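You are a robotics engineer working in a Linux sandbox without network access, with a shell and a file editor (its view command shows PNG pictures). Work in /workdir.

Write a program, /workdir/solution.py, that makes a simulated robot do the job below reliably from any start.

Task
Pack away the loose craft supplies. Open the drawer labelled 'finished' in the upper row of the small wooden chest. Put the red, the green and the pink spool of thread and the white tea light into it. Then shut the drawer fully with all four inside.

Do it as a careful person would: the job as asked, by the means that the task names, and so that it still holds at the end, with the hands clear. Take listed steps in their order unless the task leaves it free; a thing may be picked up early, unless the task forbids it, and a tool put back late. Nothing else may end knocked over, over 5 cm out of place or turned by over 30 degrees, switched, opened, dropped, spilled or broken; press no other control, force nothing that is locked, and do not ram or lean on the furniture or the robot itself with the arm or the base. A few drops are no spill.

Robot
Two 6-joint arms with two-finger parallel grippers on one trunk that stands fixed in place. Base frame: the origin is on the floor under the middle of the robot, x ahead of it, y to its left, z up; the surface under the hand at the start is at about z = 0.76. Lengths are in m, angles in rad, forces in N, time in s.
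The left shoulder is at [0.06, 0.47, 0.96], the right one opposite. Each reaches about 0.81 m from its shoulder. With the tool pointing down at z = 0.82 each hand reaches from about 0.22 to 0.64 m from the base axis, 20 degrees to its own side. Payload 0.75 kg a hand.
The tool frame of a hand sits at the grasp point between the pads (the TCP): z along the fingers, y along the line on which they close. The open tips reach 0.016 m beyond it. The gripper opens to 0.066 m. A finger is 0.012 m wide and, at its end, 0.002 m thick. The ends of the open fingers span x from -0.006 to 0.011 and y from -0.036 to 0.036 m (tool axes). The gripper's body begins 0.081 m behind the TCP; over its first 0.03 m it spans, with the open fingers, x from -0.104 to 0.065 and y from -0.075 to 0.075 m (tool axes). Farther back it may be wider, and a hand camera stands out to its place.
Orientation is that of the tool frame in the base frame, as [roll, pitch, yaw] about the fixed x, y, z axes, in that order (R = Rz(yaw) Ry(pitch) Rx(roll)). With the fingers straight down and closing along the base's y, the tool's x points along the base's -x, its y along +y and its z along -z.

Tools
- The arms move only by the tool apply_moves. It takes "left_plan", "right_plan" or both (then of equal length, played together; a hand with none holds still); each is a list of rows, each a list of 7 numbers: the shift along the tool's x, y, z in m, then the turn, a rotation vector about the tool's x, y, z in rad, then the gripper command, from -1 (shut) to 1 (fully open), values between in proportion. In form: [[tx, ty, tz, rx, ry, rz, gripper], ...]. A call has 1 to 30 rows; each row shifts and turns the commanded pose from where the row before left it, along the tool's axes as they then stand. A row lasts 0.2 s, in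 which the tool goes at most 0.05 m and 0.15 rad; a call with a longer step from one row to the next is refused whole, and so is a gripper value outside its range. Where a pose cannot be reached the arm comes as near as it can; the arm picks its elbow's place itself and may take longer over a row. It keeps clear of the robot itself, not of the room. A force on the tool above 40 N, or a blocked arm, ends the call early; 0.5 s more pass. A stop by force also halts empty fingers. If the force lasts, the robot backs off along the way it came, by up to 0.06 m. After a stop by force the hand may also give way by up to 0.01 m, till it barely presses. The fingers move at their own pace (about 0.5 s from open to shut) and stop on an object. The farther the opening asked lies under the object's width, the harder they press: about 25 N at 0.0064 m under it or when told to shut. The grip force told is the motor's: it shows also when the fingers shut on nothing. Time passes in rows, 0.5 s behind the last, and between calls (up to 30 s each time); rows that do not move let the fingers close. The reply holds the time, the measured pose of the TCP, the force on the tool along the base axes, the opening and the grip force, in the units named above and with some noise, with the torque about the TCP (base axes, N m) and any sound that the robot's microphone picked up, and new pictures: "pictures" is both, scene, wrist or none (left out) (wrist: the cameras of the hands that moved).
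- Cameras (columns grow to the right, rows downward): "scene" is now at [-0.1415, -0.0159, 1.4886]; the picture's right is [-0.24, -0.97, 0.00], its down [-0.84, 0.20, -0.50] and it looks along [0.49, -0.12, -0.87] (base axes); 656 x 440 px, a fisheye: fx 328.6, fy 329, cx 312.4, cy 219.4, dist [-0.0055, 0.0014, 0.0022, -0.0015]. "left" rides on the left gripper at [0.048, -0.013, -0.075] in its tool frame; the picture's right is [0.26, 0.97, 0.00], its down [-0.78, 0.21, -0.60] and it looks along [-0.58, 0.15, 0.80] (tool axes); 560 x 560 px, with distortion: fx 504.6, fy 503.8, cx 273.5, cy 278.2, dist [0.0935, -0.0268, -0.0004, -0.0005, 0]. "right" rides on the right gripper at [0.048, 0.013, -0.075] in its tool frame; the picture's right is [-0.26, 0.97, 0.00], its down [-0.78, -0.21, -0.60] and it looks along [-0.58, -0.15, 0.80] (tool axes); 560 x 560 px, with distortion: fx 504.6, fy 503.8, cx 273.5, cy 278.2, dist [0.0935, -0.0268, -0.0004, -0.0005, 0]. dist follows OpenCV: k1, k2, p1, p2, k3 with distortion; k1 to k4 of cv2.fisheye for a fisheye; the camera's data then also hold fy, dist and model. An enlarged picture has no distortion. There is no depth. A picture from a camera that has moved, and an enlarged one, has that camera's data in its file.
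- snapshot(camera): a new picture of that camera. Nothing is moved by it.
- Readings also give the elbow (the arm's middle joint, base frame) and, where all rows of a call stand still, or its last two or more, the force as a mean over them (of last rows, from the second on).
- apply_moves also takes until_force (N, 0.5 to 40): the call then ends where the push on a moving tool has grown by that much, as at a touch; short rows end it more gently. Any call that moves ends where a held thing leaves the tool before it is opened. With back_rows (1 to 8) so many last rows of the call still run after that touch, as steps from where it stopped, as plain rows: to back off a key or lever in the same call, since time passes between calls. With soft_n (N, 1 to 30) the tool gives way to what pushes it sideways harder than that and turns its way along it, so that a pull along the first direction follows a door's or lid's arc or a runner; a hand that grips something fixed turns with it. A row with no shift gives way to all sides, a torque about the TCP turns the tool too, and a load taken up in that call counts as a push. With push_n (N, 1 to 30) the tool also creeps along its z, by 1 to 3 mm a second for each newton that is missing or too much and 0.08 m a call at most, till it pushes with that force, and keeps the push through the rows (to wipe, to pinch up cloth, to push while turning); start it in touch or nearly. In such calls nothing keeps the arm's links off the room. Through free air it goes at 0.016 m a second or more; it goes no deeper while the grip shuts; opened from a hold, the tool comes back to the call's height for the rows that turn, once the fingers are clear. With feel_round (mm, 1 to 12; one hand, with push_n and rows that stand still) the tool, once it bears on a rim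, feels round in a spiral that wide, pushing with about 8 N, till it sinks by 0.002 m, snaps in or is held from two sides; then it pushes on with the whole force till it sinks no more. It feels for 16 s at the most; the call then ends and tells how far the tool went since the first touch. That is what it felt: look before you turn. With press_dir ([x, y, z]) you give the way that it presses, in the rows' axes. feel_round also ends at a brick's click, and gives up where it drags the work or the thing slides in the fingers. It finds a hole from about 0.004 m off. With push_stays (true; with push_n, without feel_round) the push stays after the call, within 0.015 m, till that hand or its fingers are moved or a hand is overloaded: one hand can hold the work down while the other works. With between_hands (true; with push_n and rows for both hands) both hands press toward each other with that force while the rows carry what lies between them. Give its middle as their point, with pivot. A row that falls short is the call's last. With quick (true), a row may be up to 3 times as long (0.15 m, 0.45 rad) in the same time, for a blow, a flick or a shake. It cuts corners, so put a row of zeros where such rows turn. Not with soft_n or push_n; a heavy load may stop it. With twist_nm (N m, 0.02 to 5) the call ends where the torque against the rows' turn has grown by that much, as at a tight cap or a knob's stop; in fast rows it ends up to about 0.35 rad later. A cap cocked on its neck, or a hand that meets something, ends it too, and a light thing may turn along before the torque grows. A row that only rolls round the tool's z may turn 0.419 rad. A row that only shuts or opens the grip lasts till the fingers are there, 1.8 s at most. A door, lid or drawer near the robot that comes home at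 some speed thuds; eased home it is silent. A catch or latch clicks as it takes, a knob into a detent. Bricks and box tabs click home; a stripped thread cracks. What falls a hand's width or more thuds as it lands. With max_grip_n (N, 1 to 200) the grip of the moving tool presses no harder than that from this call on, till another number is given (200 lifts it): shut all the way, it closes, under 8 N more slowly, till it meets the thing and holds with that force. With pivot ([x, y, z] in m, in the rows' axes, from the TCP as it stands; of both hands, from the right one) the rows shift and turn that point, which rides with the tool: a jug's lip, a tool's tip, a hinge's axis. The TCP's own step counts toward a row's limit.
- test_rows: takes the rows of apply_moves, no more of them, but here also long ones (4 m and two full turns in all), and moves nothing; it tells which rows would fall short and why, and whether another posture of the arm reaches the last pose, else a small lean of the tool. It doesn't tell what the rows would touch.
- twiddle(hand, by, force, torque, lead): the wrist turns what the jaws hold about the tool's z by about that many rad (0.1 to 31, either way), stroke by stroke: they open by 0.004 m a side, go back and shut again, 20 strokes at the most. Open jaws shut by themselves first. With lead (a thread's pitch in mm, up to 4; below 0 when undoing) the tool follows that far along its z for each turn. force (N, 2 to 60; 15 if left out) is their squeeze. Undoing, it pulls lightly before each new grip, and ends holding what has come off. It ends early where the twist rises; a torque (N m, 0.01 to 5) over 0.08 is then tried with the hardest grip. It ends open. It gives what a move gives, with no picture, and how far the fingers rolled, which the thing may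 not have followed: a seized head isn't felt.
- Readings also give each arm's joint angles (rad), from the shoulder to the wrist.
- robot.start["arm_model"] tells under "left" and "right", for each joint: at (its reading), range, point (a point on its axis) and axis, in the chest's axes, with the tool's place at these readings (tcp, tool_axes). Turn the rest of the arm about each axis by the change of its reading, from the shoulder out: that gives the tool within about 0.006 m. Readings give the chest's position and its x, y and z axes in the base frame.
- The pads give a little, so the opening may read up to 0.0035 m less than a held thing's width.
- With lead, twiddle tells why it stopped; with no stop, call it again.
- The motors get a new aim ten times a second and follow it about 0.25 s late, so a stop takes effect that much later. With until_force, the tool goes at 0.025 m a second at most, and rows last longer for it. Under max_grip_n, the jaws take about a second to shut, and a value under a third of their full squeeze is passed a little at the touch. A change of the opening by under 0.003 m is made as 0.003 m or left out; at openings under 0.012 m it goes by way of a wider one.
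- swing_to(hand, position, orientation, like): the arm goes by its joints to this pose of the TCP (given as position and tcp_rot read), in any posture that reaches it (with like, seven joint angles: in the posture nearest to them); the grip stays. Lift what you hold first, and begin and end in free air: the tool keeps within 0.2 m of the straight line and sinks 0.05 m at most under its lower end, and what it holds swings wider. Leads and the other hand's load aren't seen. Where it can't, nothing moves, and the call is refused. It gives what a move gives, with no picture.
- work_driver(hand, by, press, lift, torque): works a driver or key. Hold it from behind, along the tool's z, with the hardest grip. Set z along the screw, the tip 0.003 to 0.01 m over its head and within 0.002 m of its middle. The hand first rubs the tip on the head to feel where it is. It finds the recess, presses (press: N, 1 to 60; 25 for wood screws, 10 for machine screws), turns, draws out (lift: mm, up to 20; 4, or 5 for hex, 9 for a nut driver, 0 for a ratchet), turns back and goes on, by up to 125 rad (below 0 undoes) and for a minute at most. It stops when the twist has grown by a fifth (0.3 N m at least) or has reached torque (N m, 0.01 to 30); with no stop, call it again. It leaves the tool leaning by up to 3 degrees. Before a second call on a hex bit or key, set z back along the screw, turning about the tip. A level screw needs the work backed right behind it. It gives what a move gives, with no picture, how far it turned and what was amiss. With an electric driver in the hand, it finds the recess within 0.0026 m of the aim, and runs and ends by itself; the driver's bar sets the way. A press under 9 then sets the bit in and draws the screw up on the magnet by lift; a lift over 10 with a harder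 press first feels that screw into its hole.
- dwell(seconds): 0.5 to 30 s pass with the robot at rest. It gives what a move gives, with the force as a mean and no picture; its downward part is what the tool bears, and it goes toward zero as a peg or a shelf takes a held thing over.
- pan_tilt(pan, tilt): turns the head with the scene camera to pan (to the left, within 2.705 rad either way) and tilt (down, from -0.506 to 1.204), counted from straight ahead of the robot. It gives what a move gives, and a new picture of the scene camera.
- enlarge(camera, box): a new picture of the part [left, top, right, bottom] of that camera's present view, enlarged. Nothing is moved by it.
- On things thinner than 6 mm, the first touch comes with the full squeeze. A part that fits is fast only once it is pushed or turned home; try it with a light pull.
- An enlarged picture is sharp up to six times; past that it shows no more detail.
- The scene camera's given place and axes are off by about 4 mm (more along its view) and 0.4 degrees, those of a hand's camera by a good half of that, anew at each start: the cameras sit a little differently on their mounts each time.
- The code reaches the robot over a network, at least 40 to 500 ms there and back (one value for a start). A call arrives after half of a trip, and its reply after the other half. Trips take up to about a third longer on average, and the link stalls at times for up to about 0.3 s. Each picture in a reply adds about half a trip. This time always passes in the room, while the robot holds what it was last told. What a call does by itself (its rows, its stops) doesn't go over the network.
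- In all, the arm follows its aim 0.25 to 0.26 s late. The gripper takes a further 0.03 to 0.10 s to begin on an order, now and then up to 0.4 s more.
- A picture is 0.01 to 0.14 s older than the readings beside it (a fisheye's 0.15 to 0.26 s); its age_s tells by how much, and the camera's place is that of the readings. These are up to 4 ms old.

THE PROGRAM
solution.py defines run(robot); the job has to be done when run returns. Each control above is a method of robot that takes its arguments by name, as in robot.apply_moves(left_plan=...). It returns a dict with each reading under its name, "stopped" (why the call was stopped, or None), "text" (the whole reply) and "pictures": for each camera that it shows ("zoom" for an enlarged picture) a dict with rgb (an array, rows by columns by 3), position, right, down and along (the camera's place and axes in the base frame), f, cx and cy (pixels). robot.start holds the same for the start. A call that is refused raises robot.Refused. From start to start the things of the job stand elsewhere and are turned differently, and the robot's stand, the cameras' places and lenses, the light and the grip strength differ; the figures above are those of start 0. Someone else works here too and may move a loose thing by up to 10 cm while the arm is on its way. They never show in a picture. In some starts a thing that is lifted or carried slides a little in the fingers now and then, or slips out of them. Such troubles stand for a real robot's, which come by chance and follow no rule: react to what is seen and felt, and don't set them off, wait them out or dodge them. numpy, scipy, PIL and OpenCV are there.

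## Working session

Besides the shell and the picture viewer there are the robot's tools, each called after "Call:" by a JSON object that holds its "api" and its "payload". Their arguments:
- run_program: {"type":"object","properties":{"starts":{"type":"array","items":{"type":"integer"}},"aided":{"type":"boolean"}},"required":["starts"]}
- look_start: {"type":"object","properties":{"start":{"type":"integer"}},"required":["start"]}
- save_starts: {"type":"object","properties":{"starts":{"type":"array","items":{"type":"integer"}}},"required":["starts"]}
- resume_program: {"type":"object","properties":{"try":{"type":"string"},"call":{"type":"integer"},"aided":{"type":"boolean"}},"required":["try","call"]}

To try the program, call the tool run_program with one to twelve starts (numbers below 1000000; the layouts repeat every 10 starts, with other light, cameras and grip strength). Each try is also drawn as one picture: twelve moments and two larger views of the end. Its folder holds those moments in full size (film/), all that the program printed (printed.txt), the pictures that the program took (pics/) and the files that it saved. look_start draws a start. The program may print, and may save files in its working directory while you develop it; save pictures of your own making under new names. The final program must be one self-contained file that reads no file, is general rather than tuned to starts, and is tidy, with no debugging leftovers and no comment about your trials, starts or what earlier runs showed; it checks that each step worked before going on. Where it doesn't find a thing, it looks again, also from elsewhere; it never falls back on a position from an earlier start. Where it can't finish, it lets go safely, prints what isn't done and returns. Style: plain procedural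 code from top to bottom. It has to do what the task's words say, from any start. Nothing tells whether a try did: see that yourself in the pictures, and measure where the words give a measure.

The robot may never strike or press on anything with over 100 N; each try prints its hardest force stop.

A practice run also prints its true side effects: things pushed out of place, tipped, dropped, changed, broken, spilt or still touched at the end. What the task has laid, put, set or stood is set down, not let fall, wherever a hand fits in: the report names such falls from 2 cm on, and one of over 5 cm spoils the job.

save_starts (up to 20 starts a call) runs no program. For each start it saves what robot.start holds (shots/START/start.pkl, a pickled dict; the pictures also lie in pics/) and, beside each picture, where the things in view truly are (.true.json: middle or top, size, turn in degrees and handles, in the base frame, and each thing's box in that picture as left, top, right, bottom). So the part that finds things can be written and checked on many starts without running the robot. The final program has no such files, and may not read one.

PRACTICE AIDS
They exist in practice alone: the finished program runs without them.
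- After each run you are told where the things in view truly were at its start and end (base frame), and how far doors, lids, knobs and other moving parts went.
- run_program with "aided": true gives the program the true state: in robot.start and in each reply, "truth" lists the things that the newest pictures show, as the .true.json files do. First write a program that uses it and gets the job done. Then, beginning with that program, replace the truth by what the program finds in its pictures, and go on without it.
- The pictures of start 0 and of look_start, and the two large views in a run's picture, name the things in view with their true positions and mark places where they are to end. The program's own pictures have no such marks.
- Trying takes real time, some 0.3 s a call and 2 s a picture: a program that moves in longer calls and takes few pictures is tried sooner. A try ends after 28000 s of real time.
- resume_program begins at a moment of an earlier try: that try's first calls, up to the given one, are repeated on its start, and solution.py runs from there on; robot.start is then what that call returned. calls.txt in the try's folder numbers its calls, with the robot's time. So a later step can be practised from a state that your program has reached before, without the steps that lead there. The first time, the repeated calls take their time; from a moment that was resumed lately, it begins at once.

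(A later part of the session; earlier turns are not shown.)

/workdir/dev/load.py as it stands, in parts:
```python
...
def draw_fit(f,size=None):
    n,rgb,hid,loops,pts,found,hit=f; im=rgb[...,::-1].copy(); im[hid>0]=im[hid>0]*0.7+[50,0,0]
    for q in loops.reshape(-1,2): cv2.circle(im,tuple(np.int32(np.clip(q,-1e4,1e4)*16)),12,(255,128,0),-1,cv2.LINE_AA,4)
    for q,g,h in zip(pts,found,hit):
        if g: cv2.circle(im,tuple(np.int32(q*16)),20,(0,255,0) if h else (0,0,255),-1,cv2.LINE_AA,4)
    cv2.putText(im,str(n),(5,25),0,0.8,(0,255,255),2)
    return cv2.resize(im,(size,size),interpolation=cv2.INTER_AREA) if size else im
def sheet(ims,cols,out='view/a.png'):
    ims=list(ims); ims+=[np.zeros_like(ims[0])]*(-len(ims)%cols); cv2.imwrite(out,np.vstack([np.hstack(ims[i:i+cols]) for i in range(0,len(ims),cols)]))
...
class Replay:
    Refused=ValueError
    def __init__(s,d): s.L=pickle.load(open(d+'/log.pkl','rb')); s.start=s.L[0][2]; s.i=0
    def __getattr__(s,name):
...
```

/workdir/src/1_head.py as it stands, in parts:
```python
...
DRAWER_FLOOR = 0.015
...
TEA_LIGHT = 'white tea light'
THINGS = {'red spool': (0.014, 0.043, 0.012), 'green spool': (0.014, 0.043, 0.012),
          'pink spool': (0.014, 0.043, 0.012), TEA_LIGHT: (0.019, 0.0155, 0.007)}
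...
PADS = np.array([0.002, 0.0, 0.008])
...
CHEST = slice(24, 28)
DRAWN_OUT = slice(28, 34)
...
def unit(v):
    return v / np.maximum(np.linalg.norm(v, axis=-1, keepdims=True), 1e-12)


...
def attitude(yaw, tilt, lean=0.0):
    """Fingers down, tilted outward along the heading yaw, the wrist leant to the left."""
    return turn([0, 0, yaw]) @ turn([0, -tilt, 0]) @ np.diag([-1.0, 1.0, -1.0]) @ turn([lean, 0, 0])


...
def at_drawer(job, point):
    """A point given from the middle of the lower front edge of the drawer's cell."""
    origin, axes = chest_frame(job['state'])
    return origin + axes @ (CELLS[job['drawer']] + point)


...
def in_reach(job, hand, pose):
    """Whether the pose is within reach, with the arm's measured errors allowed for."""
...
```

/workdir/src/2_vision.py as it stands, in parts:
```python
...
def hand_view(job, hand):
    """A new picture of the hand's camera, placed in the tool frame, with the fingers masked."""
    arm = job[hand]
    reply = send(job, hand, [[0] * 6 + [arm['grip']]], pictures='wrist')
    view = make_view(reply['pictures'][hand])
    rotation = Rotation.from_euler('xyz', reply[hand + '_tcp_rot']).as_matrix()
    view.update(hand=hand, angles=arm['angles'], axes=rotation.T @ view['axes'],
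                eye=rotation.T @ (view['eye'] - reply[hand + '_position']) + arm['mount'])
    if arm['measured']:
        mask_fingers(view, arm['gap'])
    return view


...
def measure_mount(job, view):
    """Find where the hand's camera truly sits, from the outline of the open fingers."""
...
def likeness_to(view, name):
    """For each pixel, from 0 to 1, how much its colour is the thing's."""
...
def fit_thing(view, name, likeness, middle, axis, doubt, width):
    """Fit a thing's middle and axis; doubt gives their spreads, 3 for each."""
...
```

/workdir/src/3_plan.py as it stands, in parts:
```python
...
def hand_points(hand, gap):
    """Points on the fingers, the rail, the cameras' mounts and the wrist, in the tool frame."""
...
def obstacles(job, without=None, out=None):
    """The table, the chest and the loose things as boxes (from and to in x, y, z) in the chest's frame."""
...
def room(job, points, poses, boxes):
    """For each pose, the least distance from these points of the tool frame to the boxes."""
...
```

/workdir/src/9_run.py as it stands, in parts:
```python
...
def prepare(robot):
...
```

Call:
{"api": "run_program", "payload": {"starts": [1], "aided": true}}

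```text
start 1: the program ran to its end; ended at 573 s after 287 calls; force stops 9, the hardest at 40 N; side effects: caps drawer was changed; rings drawer was changed; tea light was dropped, not set down; tea light was let fall 13 cm into its place; picture: runs/010_start1/film.png
truly, at the start (base frame, m): finished drawer middle [0.612, 0.056, 0.891], slid to 0.0005 (shut 0.0, open 0.12); thread spool middle [0.472, -0.141, 0.781], turned 49.0 degrees; thread spool middle [0.453, -0.089, 0.781], turned -154.0 degrees; thread spool middle [0.507, 0.234, 0.781], turned 72.0 degrees; tea light middle [0.407, 0.075, 0.772], turned 35.0 degrees
truly, at the end (base frame, m): finished drawer middle [0.611, 0.006, 0.891], slid to 0.0189 (shut 0.0, open 0.12); thread spool middle [0.68, 0.032, 0.885], turned 106.0 degrees; finished drawer tray top [0.623, 0.009, 0.871], turned -74.0 degrees; thread spool middle [0.649, 0.011, 0.893], turned -67.0 degrees; thread spool middle [0.608, 0.016, 0.886], turned 101.0 degrees; tea light middle [0.515, 0.035, 0.772], turned 110.0 degrees; circles drawer middle [0.595, 0.134, 0.891], slid to 0.0 (shut 0.0, open 0.12); domes drawer middle [0.594, 0.134, 0.795], slid to 0.001 (shut 0.0, open 0.12); findings chest middle [0.621, 0.142, 0.86], turned -74.0 degrees; rings drawer middle [0.543, 0.253, 0.891], slid to 0.018 (shut 0.0, open 0.12); magnets drawer middle [0.629, 0.011, 0.795], slid to 0.0 (shut 0.0, open 0.12); caps drawer middle [0.546, 0.254, 0.795], slid to 0.0152 (shut 0.0, open 0.12); blank bottle cap middle [0.571, 0.243, 0.778], turned -7.0 degrees; powder tray middle [0.575, -0.163, 0.783], turned -90.0 degrees
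truly, parts that move: finished drawer slides from 0 (shut) to 120 (open) mm: 0.5 at the start, 0.4 to 120 on the way, 18.9 at the end; rings drawer slides from 0 (shut) to 120 (open) mm: 1.4 at the start, 1.4 to 18.1 on the way, 18 at the end; circles drawer slides from 0 (shut) to 120 (open) mm: 1 at the start, -0 to 2.4 on the way, 0 at the end; domes drawer slides from 0 (shut) to 120 (open) mm: 0 at the start, 0 to 1 on the way, 1 at the end; caps drawer slides from 0 (shut) to 120 (open) mm: 0.2 at the start, 0.2 to 15.2 on the way, 15.2 at the end; magnets drawer slides from 0 (shut) to 120 (open) mm: 0.1 at the start, -0 to 0.1 on the way, 0 at the end
Not done: the drawer could not be made out after it was moved
```

```bash
cd /workdir; grep -v -e '    survey' runs/010_start1/notes.txt | awk '/^\[101/{f=1} f' | cut -c1-150 | grep -v "^\[1[3-9][0-9].*move" | head -190
```

```text
[101 t=193]    move l [ 0.361 -0.068  0.835] err [-0.3  1.7 -6.7] rot 0.7 F 24 gap 0.0253 q5 0.836
[102 t=194]   match red s [0.0082 0.0005 0.0257] az-0.89 35 1.00 (35 0.97)
[102 t=194] load True [ 8.2  0.5 25.7] [-0.45  0.   -0.89] 0.0253
[102 t=194]   way [0.535 0.057 0.919] 0.45 0.0 14.4
[102 t=194]   way [0.522 0.057 0.923] 0.41 0.0 13.9
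[102 t=194]   way [0.507 0.057 0.923] 0.45 0.0 12.4
[102 t=194]   way [0.507 0.057 0.951] 0.45 0.0 31.2
[102 t=194]   way [0.507 0.057 0.983] 0.45 0.0 41.2
[102 t=194]   way [0.488 0.163 0.987] 0.45 0.0 50.0
[103 t=204]    move l [0.366 0.068 0.965] err [-1.4 -0.9  2.2] rot 0.2 F 8 gap 0.0251 q5 1.438
[104 t=206]    move l [0.401 0.138 1.006] err [-0.5  0.4 -2.3] rot 0.4 F 19 gap 0.0251 q5 1.25
[105 t=208]    move l [0.488 0.163 0.987] err [-0.5  0.3  1.2] rot 0.1 F 17 gap 0.0251 q5 1.086
[106 t=208]   match red s [0.0088 0.0003 0.022 ] az-0.91 34 1.00 (33 0.97)
[106 t=208] load True [ 8.8  0.3 22. ] [-0.42 -0.   -0.91] 0.0251
[106 t=208]   way [0.537 0.057 0.916] 0.45 0.0 14.6
[106 t=208]   way [0.524 0.057 0.92 ] 0.41 0.0 11.1
[106 t=208]   way [0.51  0.057 0.92 ] 0.41 0.0 10.8
[106 t=208]   way [0.51  0.057 0.948] 0.41 0.0 29.7
[106 t=208]   way [0.509 0.059 0.98 ] 0.45 -0.05 38.0
[106 t=208]   way [0.49  0.165 0.984] 0.45 -0.05 50.0
[107 t=215]    move l [0.509 0.059 0.98 ] err [1.5 1.1 0.3] rot 0.2 F 28 gap 0.0251 q5 1.29
[108 t=216]    move l [0.51  0.057 0.948] err [ 0.1  1.4 -0.1] rot 0.1 F 29 gap 0.0251 q5 1.311
[109 t=219]    move l [0.51  0.057 0.92 ] err [-0.3 -2.1  0.4] rot 0.2 F 6 gap 0.0251 q5 1.234
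[110 t=220]    move l [0.51  0.057 0.92 ] err [-0.1 -0.5 -0.7] rot 0.4 F 31 gap 0.0251 q5 1.234
[111 t=221]   match red s [0.0056 0.0018 0.0351] az-0.86 32 0.89 (29 0.85)
[111 t=221] load True [ 5.6  1.8 35.1] [-0.51  0.01 -0.86] 0.0251
[112 t=223]    move l [0.524 0.057 0.92 ] err [-0.1 -0.5  0.4] rot 0.2 F 24 gap 0.0251 q5 1.272
[113 t=224]    move l [0.529 0.056 0.93 ] err [ 0.1 -0.8  1.8] rot 0.4 F 8 gap 0.0251 q5 1.272
[114 t=226]    move l [0.529 0.056 0.926] err [-0.1  0.8  2.5] rot 0.5 F 31 gap 0.0251 q5 1.262
[114 t=226] touch [-0.1  0.8  1.5]
[116 t=230]    move l [0.51  0.057 0.948] err [ 0.7  0.5 -5.4] rot 0.6 F 21 gap 0.033 q5 1.323
[118 t=233]    move l [0.509 0.059 0.98 ] err [-2.  -1.1 -0.7] rot 0.5 F 31 gap 0.033 q5 1.272
[119 t=235]    move l [0.49  0.165 0.984] err [ 0.1 -0.1 -1.7] rot 0.2 F 19 gap 0.033 q5 1.011
[120 t=235] bring green spool right [ 0.396 -0.036  0.759] 0.45
[121 t=241]    move l [0.3  0.45 1.12] err [1.7 1.4 0.1] rot 0.8 F 7 gap 0.033 q5 1.681
[123 t=248]    move r [ 0.406 -0.131  0.877] err [ 3.  -1.6 -1.1] rot 0.8 F 14 gap 0.0524 q5 0.52
[124 t=249]   match green [ 0.4556 -0.0898  0.7808] az1.00 36 1.00 (11 0.31)
[125 t=252]    move r [ 0.437 -0.107  0.834] err [-0.7 -0.5  0.7] rot 0.5 F 15 gap 0.0524 q5 0.485
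[126 t=253]   match green [ 0.4542 -0.0917  0.781 ] az1.00 36 1.00 (11 0.31)
[127 t=255]    move r [ 0.453 -0.093  0.801] err [-0.1  0.   0.4] rot 0.2 F 16 gap 0.0524 q5 0.445
[128 t=256]   match green [ 0.4542 -0.0913  0.782 ] az1.00 36 1.00 (15 0.42)
[131 t=262]   match green [ 0.0093 -0.0005  0.0166] az-0.90 31 1.00 (31 1.00)
[131 t=262] load True [ 9.3 -0.5 16.6] [-0.43  0.01 -0.9 ] 0.0246
[134 t=268]   match green [ 0.0089 -0.0009  0.0176] az-0.90 31 1.00 (31 1.00)
[134 t=268] load True [ 8.9 -0.9 17.6] [-0.44  0.01 -0.9 ] 0.0246
[136 t=271] touch [ 0.5 -0.   0.6]
[144 t=293]   match green [ 0.398  -0.0364  0.7795] az1.00 36 1.00 (12 0.33)
[147 t=298]   match green [ 0.3968 -0.0362  0.7804] az1.00 36 1.00 (11 0.31)
[149 t=301]   match green [ 0.3962 -0.035   0.7809] az1.00 36 1.00 (12 0.33)
[155 t=310]   match green [0.0025 0.0001 0.0148] az-0.86 23 0.96 (22 0.88)
[155 t=310] load True [ 2.5  0.1 14.8] [-0.51  0.01 -0.86] 0.0238
[155 t=310]   way [0.536 0.051 0.906] 0.41 -0.05 12.4
[155 t=310]   way [0.52  0.052 0.911] 0.29 -0.1 12.5
[155 t=310]   way [0.503 0.052 0.911] 0.29 -0.1 12.2
[155 t=310]   way [0.503 0.052 0.939] 0.29 -0.1 29.1
[155 t=310]   way [0.502 0.053 0.97 ] 0.37 -0.14 44.6
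[155 t=310]   way [0.482 0.166 0.974] 0.37 -0.14 49.5
[159 t=325]   match green [ 0.0032 -0.0001  0.013 ] az-0.87 23 0.96 (20 0.80)
[159 t=325] load True [ 3.2 -0.1 13. ] [-0.5   0.01 -0.87] 0.0238
[159 t=325]   way [0.537 0.051 0.905] 0.41 -0.05 13.2
[159 t=325]   way [0.521 0.052 0.909] 0.29 -0.1 11.8
[159 t=325]   way [0.505 0.052 0.909] 0.25 -0.1 13.2
[159 t=325]   way [0.505 0.052 0.937] 0.25 -0.1 28.7
[159 t=325]   way [0.504 0.053 0.969] 0.33 -0.14 43.7
[159 t=325]   way [0.484 0.166 0.973] 0.33 -0.14 49.3
[166 t=340]   match green [0.0024 0.0002 0.0149] az-0.85 24 1.00 (23 0.92)
[166 t=340] load True [ 2.4  0.2 14.9] [-0.52  0.01 -0.85] 0.0238
[172 t=349] touch [0.7 2.4 0.3]
[178 t=358] bring pink spool left [0.397 0.234 0.759] 0.75
[181 t=365]   match pink  [0.5125 0.2315 0.7818] az1.00 36 1.00 (14 0.39)
[184 t=369]   match pink  [0.5122 0.2315 0.7816] az1.00 35 0.97 (14 0.39)
[187 t=374]   match pink  [0.5113 0.2326 0.7818] az1.00 36 1.00 (14 0.39)
[192 t=382]   match pink  [0.011  0.0002 0.0159] az-0.76 32 0.97 (31 0.97)
[192 t=382] load True [11.   0.2 15.9] [-0.65 -0.   -0.76] 0.0249
[195 t=388]   match pink  [0.0119 0.0001 0.0164] az-0.82 33 0.97 (32 0.97)
[195 t=388] load True [11.9  0.1 16.4] [-0.58 -0.02 -0.82] 0.0249
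[199 t=394] touch [ 0.6 -0.5  1.1]
[202 t=400]    move l [0.363 0.31  0.858] err [-1.7 -0.1 -3.1] rot 0.6 F 12 gap 0.0519 q5 0.67
[205 t=404]    move l [0.349 0.263 0.881] err [2.5 2.5 1.4] rot 0.8 F 11 gap 0.0519 q5 0.473
[206 t=405]   match pink  [0.3973 0.2332 0.7811] az1.00 36 1.00 (11 0.31)
[207 t=408]    move l [0.378 0.246 0.836] err [ 0.5 -0.1  1.6] rot 0.1 F 13 gap 0.0519 q5 0.349
[208 t=409]   match pink  [0.3989 0.2328 0.7823] az1.00 36 1.00 (10 0.28)
[209 t=411]    move l [0.398 0.233 0.802] err [-0.7 -0.1 -0.7] rot 0.4 F 12 gap 0.0519 q5 0.283
[210 t=412]   match pink  [0.3974 0.2335 0.782 ] az1.00 36 1.00 (10 0.28)
[212 t=417]    move l [0.395 0.236 0.83 ] err [-2.2  1.7 -3.5] rot 0.6 F 14 gap 0.0244 q5 0.354
[213 t=418]   match pink  [0.0095 0.0004 0.0187] az-0.92 32 0.97 (31 0.97)
[213 t=418] load True [ 9.5  0.4 18.7] [-0.39 -0.   -0.92] 0.0244
[213 t=418]   way [0.535 0.057 0.913] 0.41 0.0 14.2
[213 t=418]   way [0.522 0.057 0.917] 0.37 0.0 11.4
[213 t=418]   way [0.507 0.057 0.917] 0.37 0.0 11.8
[213 t=418]   way [0.507 0.057 0.945] 0.37 0.0 28.8
[213 t=418]   way [0.506 0.057 0.977] 0.41 0.0 41.7
[213 t=418]   way [0.487 0.163 0.981] 0.41 0.0 50.0
[214 t=424]    move l [0.487 0.163 0.981] err [-0.  2.  2.] rot 0.2 F 18 gap 0.0244 q5 1.11
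[215 t=425]   match pink  [0.0097 0.     0.0162] az-0.93 33 1.00 (32 1.00)
[215 t=425] load True [ 9.7  0.  16.2] [-0.36 -0.01 -0.93] 0.0244
[215 t=425]   way [0.537 0.058 0.911] 0.41 0.0 12.8
[215 t=425]   way [0.524 0.059 0.914] 0.33 -0.05 13.0
[215 t=425]   way [0.509 0.059 0.914] 0.33 -0.05 12.1
[215 t=425]   way [0.509 0.059 0.942] 0.33 -0.05 26.4
[215 t=425]   way [0.508 0.059 0.975] 0.37 -0.05 39.8
[215 t=425]   way [0.489 0.165 0.979] 0.37 -0.05 50.0
[216 t=432]    move l [0.508 0.059 0.975] err [-1.  -1.8  0.3] rot 0.2 F 30 gap 0.0244 q5 1.389
[217 t=434]    move l [0.509 0.059 0.942] err [ 0.4 -2.5 11.1] rot 1.3 F 13 gap 0.0242 q5 1.335
[218 t=435]    move l [0.509 0.059 0.942] err [ -1.8  -0.7 -11.9] rot 1.3 F 28 gap 0.024 q5 1.335
[219 t=436]    move l [0.509 0.059 0.942] err [1.6 2.1 0.3] rot 0.2 F 28 gap 0.0238 q5 1.332
[220 t=437]    move l [0.509 0.059 0.942] err [ 0.6 -0.2  2.5] rot 0.6 F 2 gap 0.0238 q5 1.33
[221 t=439]    move l [0.509 0.059 0.914] err [-1.8  0.2 -1.3] rot 0.5 F 8 gap 0.0238 q5 1.244
[222 t=440]    move l [0.509 0.059 0.914] err [ 1.5 -0.2  1.2] rot 0.2 F 29 gap 0.0238 q5 1.25
[223 t=441]   match pink 
[223 t=441] load False [ 9.7  0.  16.2] [-0.36 -0.01 -0.93] 0.0238
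[224 t=443]    move l [0.524 0.059 0.914] err [-1.5  0.4 -1.7] rot 0.3 F 30 gap 0.0238 q5 1.286
[225 t=445]    move l [0.537 0.058 0.914] err [ 0.2 -0.2 -0.5] rot 0.2 F 7 gap 0.0238 q5 1.304
[226 t=447]    move l [0.537 0.058 0.91 ] err [ 0.4  0.8 -0.1] rot 0.3 F 35 gap 0.0238 q5 1.29
[226 t=447] touch [ 0.4  0.8 -1.1]
[228 t=451]    move l [0.509 0.059 0.942] err [ 1.   0.5 -1.5] rot 0.2 F 27 gap 0.0328 q5 1.335
[230 t=454]    move l [0.508 0.059 0.975] err [-0.4 -0.4  3.9] rot 0.3 F 17 gap 0.0328 q5 1.391
[231 t=456]    move l [0.489 0.165 0.979] err [ 0.1 -0.3 -3.9] rot 0.4 F 21 gap 0.0328 q5 1.079
[234 t=461]    move l [0.438 0.206 0.93 ] err [ 0.8 -2.1 -0.8] rot 0.4 F 17 gap 0.0616 q5 1.054
[235 t=464]    move l [0.324 0.123 0.869] err [ 1.4  3.3 -1.2] rot 0.5 F 6 gap 0.0616 q5 0.735
[236 t=465]   match white [0.3455 0.0854 0.7702] az1.00 44 1.00 (44 1.00)
[237 t=467]    move l [0.338 0.101 0.822] err [-1.  -0.6  1.3] rot 0.4 F 14 gap 0.0616 q5 0.653
[238 t=468]   match white [0.346  0.0849 0.7689] az1.00 44 1.00 (44 1.00)
[239 t=470]    move l [0.346 0.085 0.784] err [0.3 0.7 1.1] rot 0.2 F 13 gap 0.0616 q5 0.588
[240 t=471]   match white [0.3463 0.0842 0.7686] az1.00 44 1.00 (44 1.00)
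[242 t=476]    move l [0.345 0.087 0.814] err [-0.8  1.8 -2.6] rot 0.6 F 17 gap 0.0372 q5 0.656
[243 t=477]   match white [0.004  0.0002 0.0164] az-0.97 31 0.97 (22 0.50)
[243 t=477] load True [ 4.   0.2 16.4] [-0.24 -0.   -0.97] 0.0372
[243 t=477]   way [0.494 0.054 0.895] 0.17 -0.05 5.8
[243 t=477]   way [0.494 0.054 0.899] 0.17 -0.05 9.2
[243 t=477]   way [0.494 0.054 0.899] 0.17 -0.05 9.2
[243 t=477]   way [0.494 0.054 0.927] 0.21 -0.05 20.8
[243 t=477]   way [0.493 0.055 0.959] 0.25 -0.1 33.7
[243 t=477]   way [0.473 0.165 0.963] 0.25 -0.1 36.4
[244 t=485]    move l [0.317 0.155 0.885] err [1.4 0.3 0.1] rot 0.3 F 16 gap 0.0372 q5 0.75
[245 t=488]    move l [0.473 0.165 0.963] err [-1.7 -0.2  0.2] rot 0.7 F 18 gap 0.0374 q5 1.129
[246 t=489]   match white [ 0.0027 -0.0003  0.0175] az-0.97 32 1.00 (31 0.97)
[246 t=489] load True [ 2.7 -0.3 17.5] [-0.26  0.01 -0.97] 0.0374
[246 t=489]   way [0.492 0.054 0.896] 0.21 0.0 5.5
[246 t=489]   way [0.492 0.054 0.9  ] 0.21 0.0 9.5
[246 t=489]   way [0.492 0.054 0.9  ] 0.21 0.0 9.5
[246 t=489]   way [0.491 0.054 0.928] 0.25 0.0 20.7
[246 t=489]   way [0.491 0.055 0.96 ] 0.29 -0.05 33.6
[246 t=489]   way [0.471 0.165 0.964] 0.29 -0.05 32.9
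[247 t=496]    move l [0.491 0.055 0.96 ] err [13.7 18.1  3.9] rot 2.4 F 36 gap 0.0372 q5 1.422
[248 t=498]    move l [0.491 0.055 0.96 ] err [2.4 0.6 2.1] rot 0.3 F 15 gap 0.0372 q5 1.412
[249 t=498]    move l [0.491 0.055 0.96 ] err [-1.9 -0.6  2.2] rot 0.3 F 25 gap 0.0372 q5 1.407
[250 t=500] stopped stopped in row 5 (left hand): the force on the tool passed its limit at 40 N (the readings are from after the stop); the commanded
[251 t=502]    move l [0.491 0.054 0.928] err [ 6.   7.8 16.2] rot 1.5 F 31 gap 0.0372 q5 1.45
[252 t=503] stopped stopped in row 3 (left hand): the force on the tool passed its limit at 40 N (the readings are from after the stop); the commanded
[253 t=505]    move l [0.491 0.054 0.928] err [ 8.9 10.3 12.3] rot 1.4 F 23 gap 0.0372 q5 1.449
[254 t=507] stopped stopped in row 10 (left hand): the force on the tool passed its limit at 40 N (the readings are from after the stop); the commande
[255 t=510]    move l [0.492 0.054 0.9  ] err [11.1 10.3 14.5] rot 2.0 F 38 gap 0.037 q5 1.426
[256 t=512]    move l [0.492 0.054 0.9  ] err [11.1 10.2 13.6] rot 2.0 F 35 gap 0.037 q5 1.421
[257 t=513] stopped stopped in row 4 (left hand): the force on the tool passed its limit at 40 N (the readings are from after the stop); the commanded
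[258 t=514]   match white [ 0.0033 -0.0001  0.0171] az-0.97 32 1.00 (31 0.97)
[258 t=514] load True [ 3.3 -0.1 17.1] [-0.26  0.01 -0.97] 0.0372
[259 t=517]    move l [0.492 0.054 0.9  ] err [13.  11.3 13.5] rot 2.5 F 21 gap 0.0372 q5 1.41
[260 t=519] stopped stopped in row 6 (left hand): the force on the tool passed its limit at 40 N (the readings are from after the stop); the commanded
[261 t=521]    move l [0.493 0.054 0.9  ] err [13.1 12.2 12.9] rot 2.4 F 33 gap 0.0372 q5 1.419
[262 t=523] stopped stopped in row 6 (left hand): the force on the tool passed its limit at 40 N (the readings are from after the stop); the commanded
[263 t=526]    move l [0.493 0.054 0.9  ] err [14.  11.6 14.6] rot 2.5 F 21 gap 0.0372 q5 1.422
[264 t=530]    move l [0.493 0.054 0.896] err [13.6 11.7 17.3] rot 2.7 F 36 gap 0.037 q5 1.408
[265 t=532] stopped stopped in row 6 (left hand): the force on the tool passed its limit at 40 N (the readings are from after the stop); the commanded
[265 t=532] touch [12.4 11.5 18.3]
[267 t=535]    move l [0.491 0.054 0.928] err [  2.6  10.2 -10.2] rot 2.1 F 27 gap 0.042 q5 1.456
[269 t=538] stopped stopped in row 4 (left hand): the force on the tool passed its limit at 40 N (the readings are from after the stop); the commanded
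[270 t=540]    move l [0.471 0.165 0.964] err [-2.3 -0.7 -9.4] rot 0.5 F 20 gap 0.0429 q5 1.101
[272 t=544]    move l [0.41  0.201 0.936] err [ 1.7  0.1 -2. ] rot 0.3 F 15 gap 0.066 q5 0.892
[273 t=547]    move l [0.349 0.054 0.899] err [-0.7  1.8  1.5] rot 0.4 F 13 gap 0.066 q5 0.988
[274 t=548] front left 23 0.16 look [ 0.7 -0.9  0.6 -0.   0.5  1.2] out [120.4   0.9   1.4   0.1  -0.    0. ]
[276 t=553]    move l [0.387 0.054 0.899] err [-1.6 -1.9 -0.8] rot 0.3 F 14 gap 0.0334 q5 0.939
[277 t=554]    move l [0.387 0.054 0.899] err [ 0.7  1.8 -2.8] rot 0.4 F 18 gap 0.0334 q5 0.937
[278 t=556]    move l [0.387 0.054 0.899] err [0.4 0.4 2.3] rot 0.2 F 8 gap 0.0334 q5 0.937
[279 t=556]    move l [0.387 0.054 0.899] err [ 0.5 -0.5  2.4] rot 0.3 F 15 gap 0.0334 q5 0.942
[280 t=558] front left 21 0.19 look [ 0.2 -0.7 -0.2  0.3 -0.6  0.8] out [120.4   0.9   1.4   0.1  -0.    0. ]
[281 t=560]    move l [0.409 0.054 0.899] err [-1.5 -0.3 -2.9] rot 0.3 F 15 gap 0.0334 q5 0.911
[282 t=561]    move l [0.409 0.054 0.899] err [ 0.1 -0.2 -0.4] rot 0.4 F 9 gap 0.0334 q5 0.915
[283 t=566]    move l [0.523 0.054 0.899] err [ 6.5 12.7  1.9] rot 2.0 F 33 gap 0.0315 q5 0.843
[284 t=568] stopped stopped in row 4 (left hand): the force on the tool passed its limit at 40 N (the readings are from after the stop); the commanded
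[285 t=570]    move l [0.469 0.067 0.899] err [ 1.3  0.8 -3.5] rot 1.0 F 20 gap 0.0334 q5 0.878
[287 t=572] front left 10 0.08 look [-0.1  1.2  0.4 -0.5  1.  -2.3] out [12.5  1.   1.4  0.  -0.   0. ]
[287 t=572] cpu 70.3
```

View /workdir/runs/010_start1/film.png

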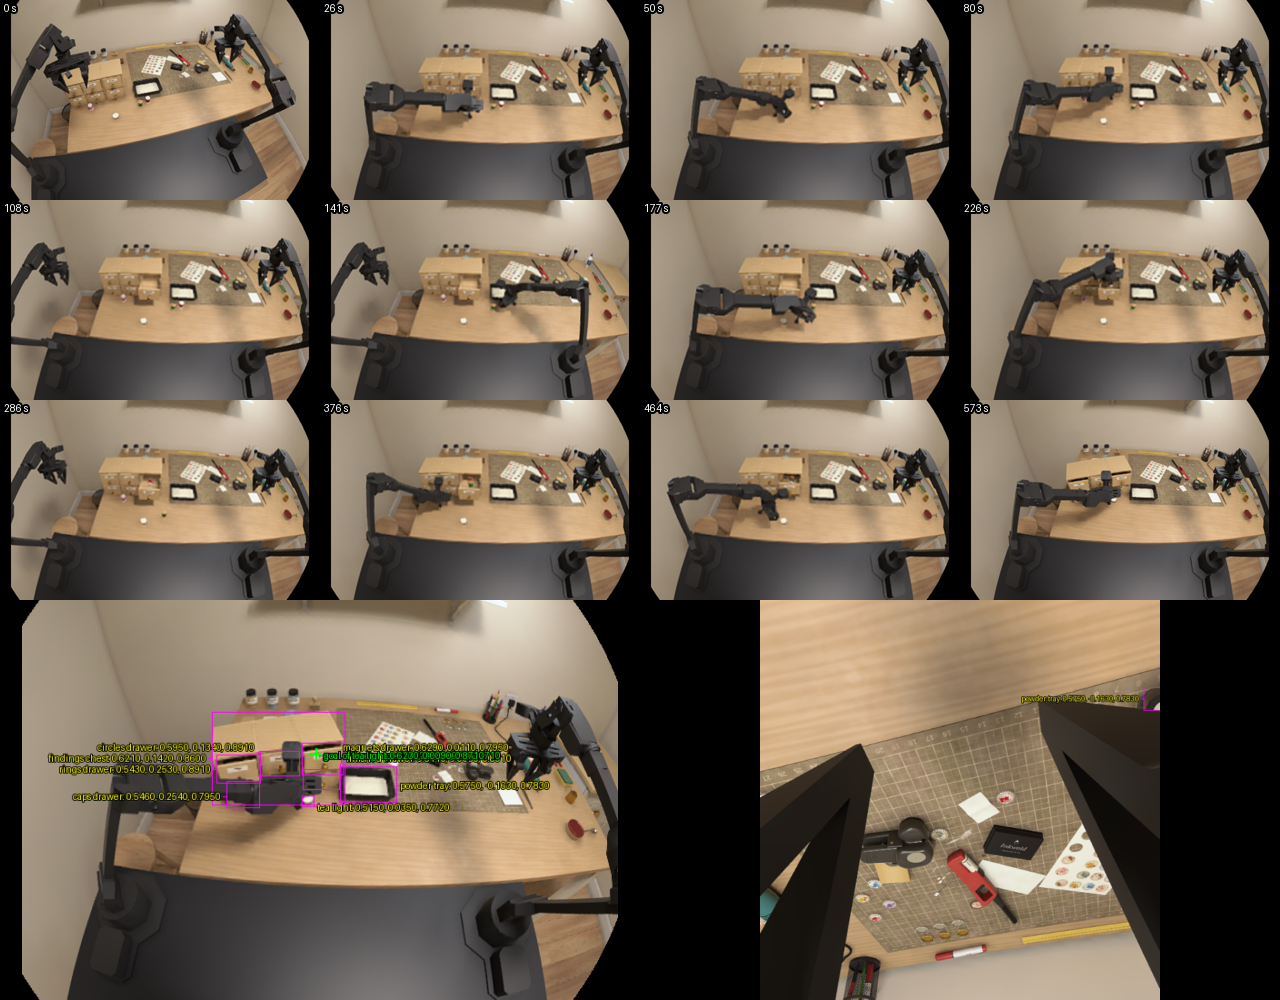

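```bash
cd /workdir; cat > dev/wp.py <<'E'
# wrist pictures of a run: wp.py rundir from to [size cols]; prints truth
import sys,pickle,cv2,numpy as np
d,a,b=sys.argv[1],int(sys.argv[2]),int(sys.argv[3]); size=int(sys.argv[4]) if len(sys.argv)>4 else 330; cols=int(sys.argv[5]) if len(sys.argv)>5 else 4
L=pickle.load(open(d+'/log.pkl','rb')); ims=[]
for i,(m,kw,o) in enumerate(L):
    if a<=i<=b:
        for k,p in (o.get('pictures') or {}).items():
            if k in('left','right') or (k=='zoom' and len(sys.argv)>6):
                im=cv2.resize(p['rgb'][...,::-1],(size,size),interpolation=cv2.INTER_AREA); im=im[::-1,::-1].copy() if k!='zoom' else im
                cv2.putText(im,str(i),(5,22),0,0.7,(0,255,255),2); ims.append(im)
                print(i,'; '.join(f"{t['name'][:6]} {np.round(np.array(t['centre'])*1000).astype(int).tolist()}"+(f" t{t['tilt']}" if 'tilt' in t else '')+(f" now{t['now']}" if 'now' in t else '') for t in o.get('truth',[]) if t['name'] in('thread spool','tea light','finished drawer','findings chest')))
ims+=[np.zeros_like(ims[0])]*(-len(ims)%cols); cv2.imwrite('view/a.png',np.vstack([np.hstack(ims[i:i+cols]) for i in range(0,len(ims),cols)]))
E
python3 - <<'E'
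import pickle,cv2,numpy as np
L=pickle.load(open('runs/010_start1/log.pkl','rb')); ims=[]
for i in (102,106,111,117,159,166,175,215,223,229,246,258):
    o=L[i][2]
    if not o.get('pictures'): print(i,'none'); continue
    im=cv2.resize(o['pictures']['left']['rgb'][::-1,::-1,::-1],(380,380),interpolation=cv2.INTER_AREA).copy(); cv2.putText(im,str(i),(5,22),0,0.7,(0,255,255),2); ims.append(im)
    print(i,'; '.join(f"{t['name'][:6]} {np.round(np.array(t['centre'])*1000).astype(int).tolist()}"+(f" t{t['tilt']}" if 'tilt' in t else '')+(f" now{t['now']}" if 'now' in t else '') for t in o.get('truth',[]) if t['name'] in('thread spool','tea light','finished drawer','findings chest')))
ims+=[np.zeros_like(ims[0])]*(-len(ims)%4); cv2.imwrite('view/a.png',np.vstack([np.hstack(ims[i:i+4]) for i in range(0,len(ims),4)]))
E
```

```text
102 finish [491, 57, 891] now0.12; thread [359, -64, 806] t0; thread [453, -89, 781] t0; thread [507, 234, 781] t0; tea li [346, 85, 772] t0; findin [639, 185, 860] t0
106 finish [491, 57, 891] now0.12; thread [486, 165, 965] t1; thread [453, -89, 781] t0; thread [507, 234, 781] t0; tea li [346, 85, 772] t0; findin [639, 185, 860] t0
111 finish [491, 57, 891] now0.12; thread [509, 59, 898] t1; thread [453, -89, 781] t0; thread [507, 234, 781] t0; tea li [346, 85, 772] t0; findin [639, 185, 860] t0
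117 finish [492, 57, 891] now0.1198; thread [553, 60, 886] t90; thread [453, -89, 781] t0; thread [507, 234, 781] t0; tea li [346, 85, 772] t0; findin [639, 185, 860] t0
159 finish [492, 57, 891] now0.1198; thread [553, 60, 886] t90; thread [481, 166, 961] t12; thread [507, 234, 781] t0; tea li [346, 85, 772] t0; findin [639, 185, 860] t0
166 finish [492, 57, 891] now0.1198; thread [553, 60, 886] t90; thread [504, 53, 896] t18; thread [507, 234, 781] t0; tea li [346, 85, 772] t0; findin [639, 185, 860] t0
175 finish [494, 57, 891] now0.1177; thread [567, 61, 885] t90; thread [529, 53, 893] t0; thread [507, 234, 781] t0; tea li [346, 85, 772] t0; findin [639, 185, 860] t0
215 finish [494, 57, 891] now0.1177; thread [567, 61, 885] t90; thread [529, 53, 893] t0; thread [484, 166, 962] t1; tea li [346, 85, 772] t0; findin [639, 185, 860] t0
223 finish [517, 57, 891] now0.0946; thread [590, 62, 885] t90; thread [555, 54, 893] t0; thread [521, 60, 905] t52; tea li [346, 85, 772] t0; findin [639, 185, 860] t0
229 finish [536, 57, 891] now0.0756; thread [609, 62, 885] t90; thread [571, 50, 893] t0; thread [532, 59, 886] t90; tea li [346, 85, 772] t0; findin [639, 185, 860] t0
246 finish [536, 57, 891] now0.0756; thread [609, 62, 885] t90; thread [571, 50, 893] t0; thread [532, 59, 886] t90; tea li [472, 165, 951] t6; findin [639, 185, 860] t0
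258 finish [571, -5, 891] now0.0602; thread [640, 21, 885] t90; thread [608, 0, 893] t0; thread [566, 5, 886] t90; tea li [504, 67, 903] t1; findin [621, 142, 860] t0
```

View /workdir/view/a.png

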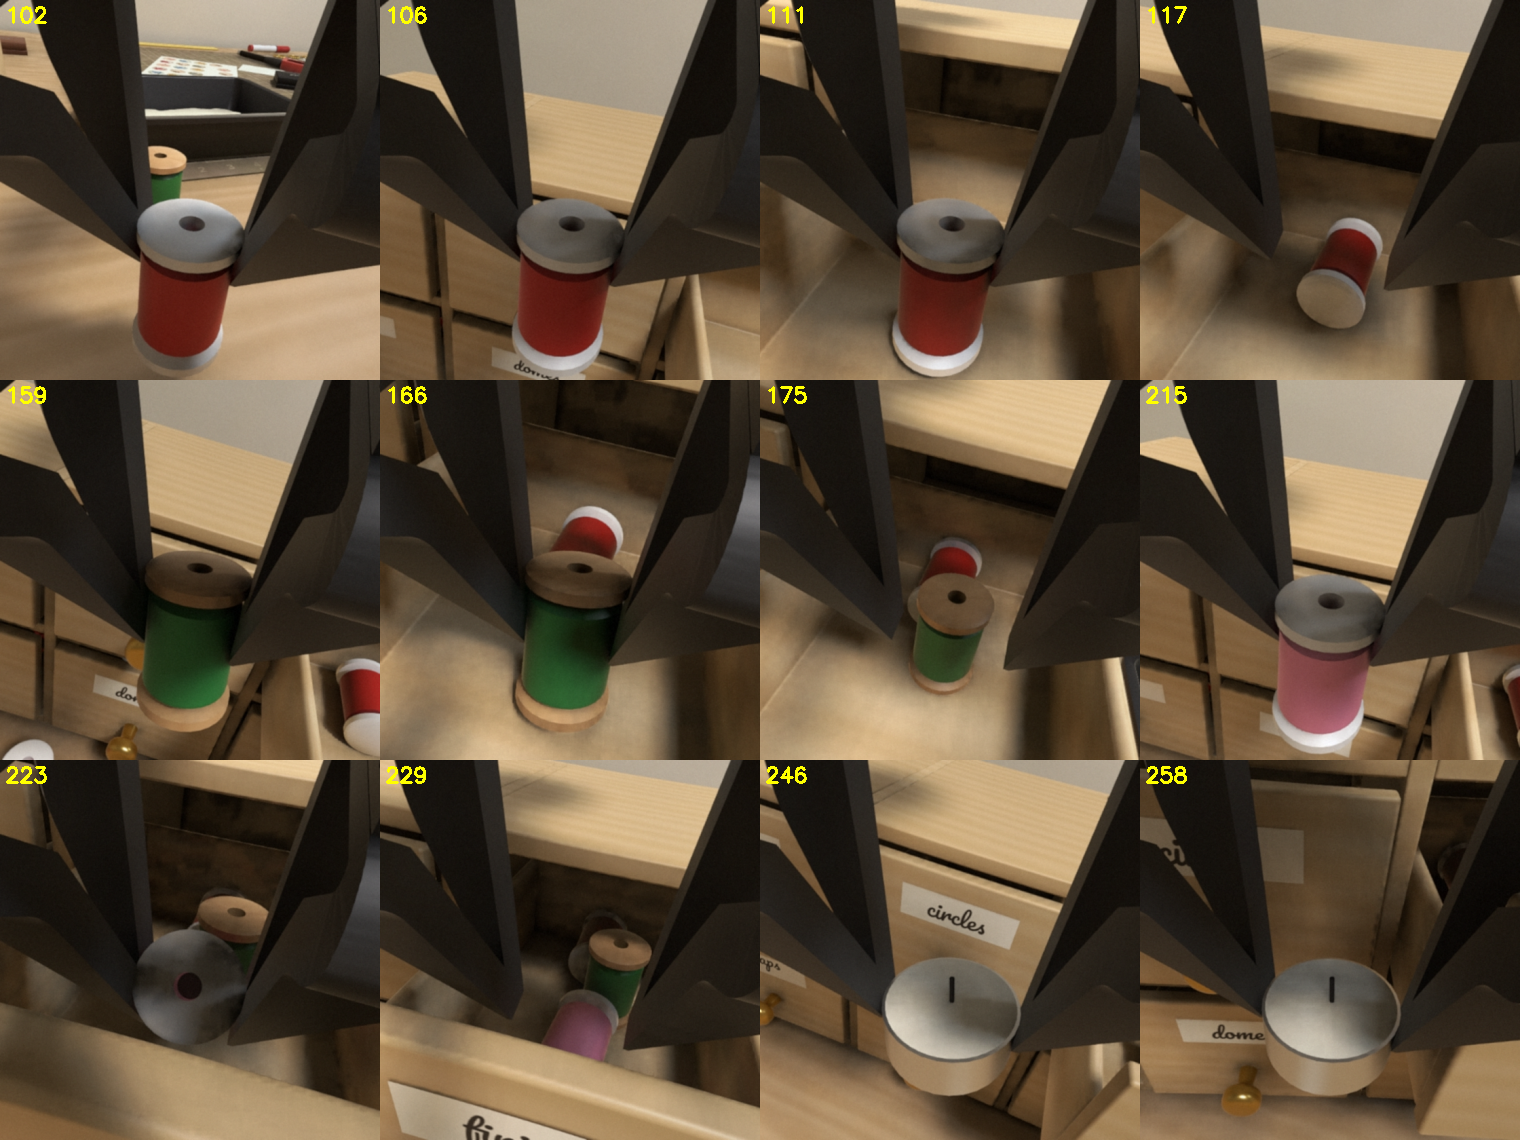

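```bash
cd /workdir
cat > /tmp/map.py <<'E'
exec(open('dev/load.py').read())
L=pickle.load(open('runs/010_start1/log.pkl','rb'))
class R: start=L[0][2]
job=prepare(R); job['drawer']=0; job['state'][DRAWN_OUT][0]=0.12
def best(hand,name,x,y,leans,lift=0):
    G=at_drawer(job,[x,y,DRAWER_FLOOR+THINGS[name][1]/2+THINGS[name][2]+lift]); P=[];K=[]
    for yaw,tilt,lean in itertools.product(np.arange(-1.6,1.7,0.2),np.arange(0,1.0,0.1),leans):
        Rm=attitude(yaw,tilt,lean); p=G-Rm@PADS,Rm
        if in_reach(job,hand,p): P.append(p);K.append((yaw,tilt,lean))
    if not P: return -99,(0,0,0)
    r=room(job,pts,P,boxes); i=np.argmax(r); return r[i]*1000,K[i]
yd=float(sys.argv[1]); job['state'][CHEST]=0.554,yd+0.128,0.76,0
boxes=obstacles(job)[[0,1,2,3,5,6,7,8,9]]
name='red spool'; pts=hand_points('left',0.033)[::2]
print('yd',yd)
for x in np.arange(0.01,-0.095,-0.01):
    print(f'{x:6.3f}',' '.join('%3.0f(%4.1f %3.1f %4.1f)'%(r,*k) for r,k in [best('left',name,x,y,(-0.15,0,0.15)) for y in (0.034,0.022,0.01,-0.01,-0.022,-0.034)]))
E
python3 /tmp/map.py 0.006 > /tmp/m1 & python3 /tmp/map.py 0.056 > /tmp/m2; wait; cat /tmp/m1 /tmp/m2
```

```text
yd 0.006
 0.010  -2(-0.0 0.8 -0.1)  -1(-0.4 0.9 -0.1)   1(-0.0 0.8  0.0)   6(-0.0 0.9  0.1)   0(-0.6 0.9 -0.1)  -1(-0.6 0.9 -0.1)
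 0.000  -1(-0.2 0.8 -0.1)   0(-0.2 0.8  0.0)   3(-0.0 0.7  0.0)   8(-0.0 0.7  0.1)   7(-0.2 0.9  0.1)  -2(-0.0 0.8  0.1)
-0.010  -1(-0.0 0.6  0.0)   1( 0.4 0.8  0.1)   5( 0.2 0.6  0.1)   6(-0.0 0.6  0.1)   4(-0.2 0.6  0.1)  -1(-0.8 0.8  0.0)
-0.020  -1(-1.0 0.8 -0.1)   0(-0.4 0.5 -0.1)   4(-0.2 0.5  0.0)   8(-0.2 0.5  0.1)   2(-0.6 0.6  0.0)  -0(-1.0 0.8 -0.1)
-0.030  -1(-1.0 0.6  0.0)   0(-0.8 0.4 -0.1)   5(-0.8 0.4 -0.1)   4(-1.0 0.5 -0.1)   4(-1.0 0.5 -0.1)   3(-1.2 0.6 -0.1)
-0.040  -1(-1.0 0.6  0.0)   4(-1.4 0.3 -0.1)   8(-1.4 0.5 -0.1)   9(-1.2 0.5 -0.1)   9(-1.2 0.5 -0.1)   7(-1.4 0.5 -0.1)
-0.050  -1(-1.6 0.6  0.0)   6(-1.6 0.3 -0.1)  12(-1.6 0.3 -0.1)  11(-1.6 0.4 -0.1)   9(-1.6 0.5 -0.1)   9(-1.6 0.5 -0.1)
-0.060  -1(-1.6 0.6  0.0)   6(-1.6 0.2 -0.1)   8(-1.6 0.5  0.0)  11(-0.0 0.4  0.1)   5(-1.6 0.4 -0.1)   5(-1.6 0.5 -0.1)
-0.070   0(-1.6 0.1 -0.1)   6(-1.6 0.3  0.0)   5(-0.0 0.2  0.1)   5(-0.2 0.3  0.1)   4(-1.6 0.5  0.0)   2(-1.6 0.6  0.0)
-0.080   0(-1.6 0.7  0.0)   1(-1.6 0.5  0.0)   5(-0.0 0.2  0.1)   1(-0.2 0.3  0.1)   1(-0.2 0.3  0.1)  -2(-1.2 0.4  0.0)
-0.090  -1(-0.2 0.1  0.1)  -0(-0.2 0.1  0.1)  -1(-0.0 0.2  0.1)  -2(-0.0 0.7  0.0)  -2(-0.0 0.7  0.0)  -2(-0.0 0.7  0.0)
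yd 0.056
 0.010  -1( 0.6 0.9  0.1)   0( 0.2 0.7  0.0)   6(-0.0 0.9 -0.1)   6(-0.0 0.9  0.1)   0(-0.2 0.7  0.0)  -1(-0.6 0.9 -0.1)
 0.000  -1(-0.2 0.8 -0.1)   7( 0.2 0.9 -0.1)   8(-0.0 0.7 -0.1)   8(-0.0 0.7  0.1)   7(-0.2 0.9  0.1)  -1( 0.2 0.8  0.1)
-0.010  -1(-0.0 0.3  0.0)   7( 0.2 0.8 -0.1)   8(-0.0 0.6 -0.1)   9(-0.0 0.5  0.1)   4(-0.2 0.6  0.1)  -1(-0.8 0.8  0.0)
-0.020  -1( 0.8 0.5  0.1)   4( 0.4 0.6  0.0)  10( 0.4 0.5  0.1)  13(-0.0 0.4  0.1)   5(-0.2 0.5  0.1)  -0(-1.0 0.8 -0.1)
-0.030  -0( 0.8 0.3  0.1)   5( 0.8 0.5  0.1)  10( 0.6 0.4  0.1)  15(-0.0 0.3  0.1)   5(-0.2 0.4  0.1)   3(-1.2 0.6 -0.1)
-0.040   4( 1.6 0.0  0.1)   6(-1.4 0.2 -0.1)   9(-0.0 0.3  0.0)  15(-0.0 0.2  0.1)   9(-1.2 0.5 -0.1)   7(-1.4 0.5 -0.1)
-0.050   4( 1.6 0.0  0.1)  15( 1.6 0.0  0.1)  14(-1.6 0.1 -0.1)  16(-0.2 0.2  0.1)  12(-1.6 0.3 -0.1)  11(-1.6 0.4 -0.1)
-0.060   6( 1.6 0.1  0.1)   9(-1.6 0.2  0.0)  12(-1.6 0.2  0.0)  16(-0.2 0.2  0.1)  11(-1.6 0.4  0.0)  11(-1.6 0.4  0.0)
-0.070   4( 1.6 0.0  0.0)   9(-1.6 0.1  0.0)  10(-0.0 0.2  0.0)  16(-0.0 0.1  0.1)   6(-0.8 0.2  0.1)   4(-1.6 0.4  0.0)
-0.080   0(-1.6 0.1  0.0)   8(-1.6 0.2  0.1)  11(-0.0 0.1  0.0)  11(-0.0 0.1  0.1)   5(-0.0 0.1  0.1)  -1(-1.4 0.4  0.1)
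-0.090  -1(-1.6 0.2  0.1)   3(-0.0 0.0  0.0)   6(-0.0 0.0  0.1)   7(-0.0 0.0  0.1)   2(-0.0 0.1  0.1)  -1(-1.6 0.4  0.1)
```

```bash
cd /workdir; cat > /tmp/t9.py <<'E'
exec(open('dev/load.py').read())
L=pickle.load(open('runs/010_start1/log.pkl','rb'))
class R:
    start=L[0][2]
    def apply_moves(**k): return R.cur
job=prepare(R); job['drawer']=0
R.cur=L[11][2]; measure_mount(job,hand_view(job,'left'))
ims=[]
for i,name,m,ax in ((102,'red spool',[0.008,0,0.02],[-0.45,0,-0.89]),(106,'red spool',[0.008,0,0.02],[-0.45,0,-0.89]),(111,'red spool',[0.008,0,0.02],[-0.45,0,-0.89]),(166,'green spool',[0.003,0,0.014],[-0.5,0,-0.87]),(215,'pink spool',[0.009,0,0.018],[-0.39,0,-0.92]),(246,TEA_LIGHT,[0.003,0,0.016],[-0.25,0,-0.97])):
    R.cur=L[i][2]; v=hand_view(job,'left'); lk=likeness_to(v,name)
    for d in ([0.004,0.001,0.004,0.04,0.15,0.04],[0.0015,0.0005,0.0015,0.02,0.06,0.02]):
        f=fit_thing(v,name,lk,np.array(m),unit(np.array(ax)),d,15); print(i,f)
    im=draw_fit(_FITS[-1]); ims.append(np.vstack([im[0:330,150:420],np.uint8(255*lk)[0:330,150:420,None].repeat(3,2)]))
sheet(ims,6)
E
python3 /tmp/t9.py
```

```text
102 {'middle': array([0.0083, 0.0004, 0.0251]), 'axis': array([-0.449 ,  0.0043, -0.8935]), 'hits': 35, 'share': np.float64(1.0)}
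102 {'middle': array([0.0092, 0.0002, 0.0214]), 'axis': array([-0.4242, -0.007 , -0.9055]), 'hits': 25, 'share': np.float64(0.7352941176470589)}
106 {'middle': array([0.009 , 0.0002, 0.0209]), 'axis': array([-0.4151, -0.0041, -0.9098]), 'hits': 34, 'share': np.float64(1.0)}
106 {'middle': array([0.009 , 0.0002, 0.0207]), 'axis': array([-0.4136, -0.0046, -0.9105]), 'hits': 33, 'share': np.float64(0.9705882352941176)}
111 {'middle': array([0.0072, 0.0008, 0.0272]), 'axis': array([-0.4468,  0.0035, -0.8946]), 'hits': 30, 'share': np.float64(0.8571428571428571)}
111 {'middle': array([0.0087, 0.0005, 0.0209]), 'axis': array([-0.4071, -0.0123, -0.9133]), 'hits': 24, 'share': np.float64(0.7272727272727273)}
166 {'middle': array([0.0024, 0.0002, 0.0149]), 'axis': array([-0.5198,  0.0082, -0.8542]), 'hits': 24, 'share': np.float64(1.0)}
166 {'middle': array([0.0027, 0.0001, 0.0139]), 'axis': array([-0.51  ,  0.0011, -0.8602]), 'hits': 23, 'share': np.float64(0.9583333333333334)}
215 {'middle': array([ 0.0099, -0.0001,  0.0153]), 'axis': array([-0.3578, -0.0078, -0.9338]), 'hits': 32, 'share': np.float64(1.0)}
215 {'middle': array([0.0097, 0.    , 0.0162]), 'axis': array([-0.3639, -0.0051, -0.9314]), 'hits': 33, 'share': np.float64(1.0)}
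246 {'middle': array([ 0.0026, -0.0003,  0.0176]), 'axis': array([-0.2587,  0.0065, -0.9659]), 'hits': 30, 'share': np.float64(0.9375)}
246 {'middle': array([ 0.0028, -0.0003,  0.0173]), 'axis': array([-0.264 ,  0.0039, -0.9645]), 'hits': 30, 'share': np.float64(0.9375)}
```

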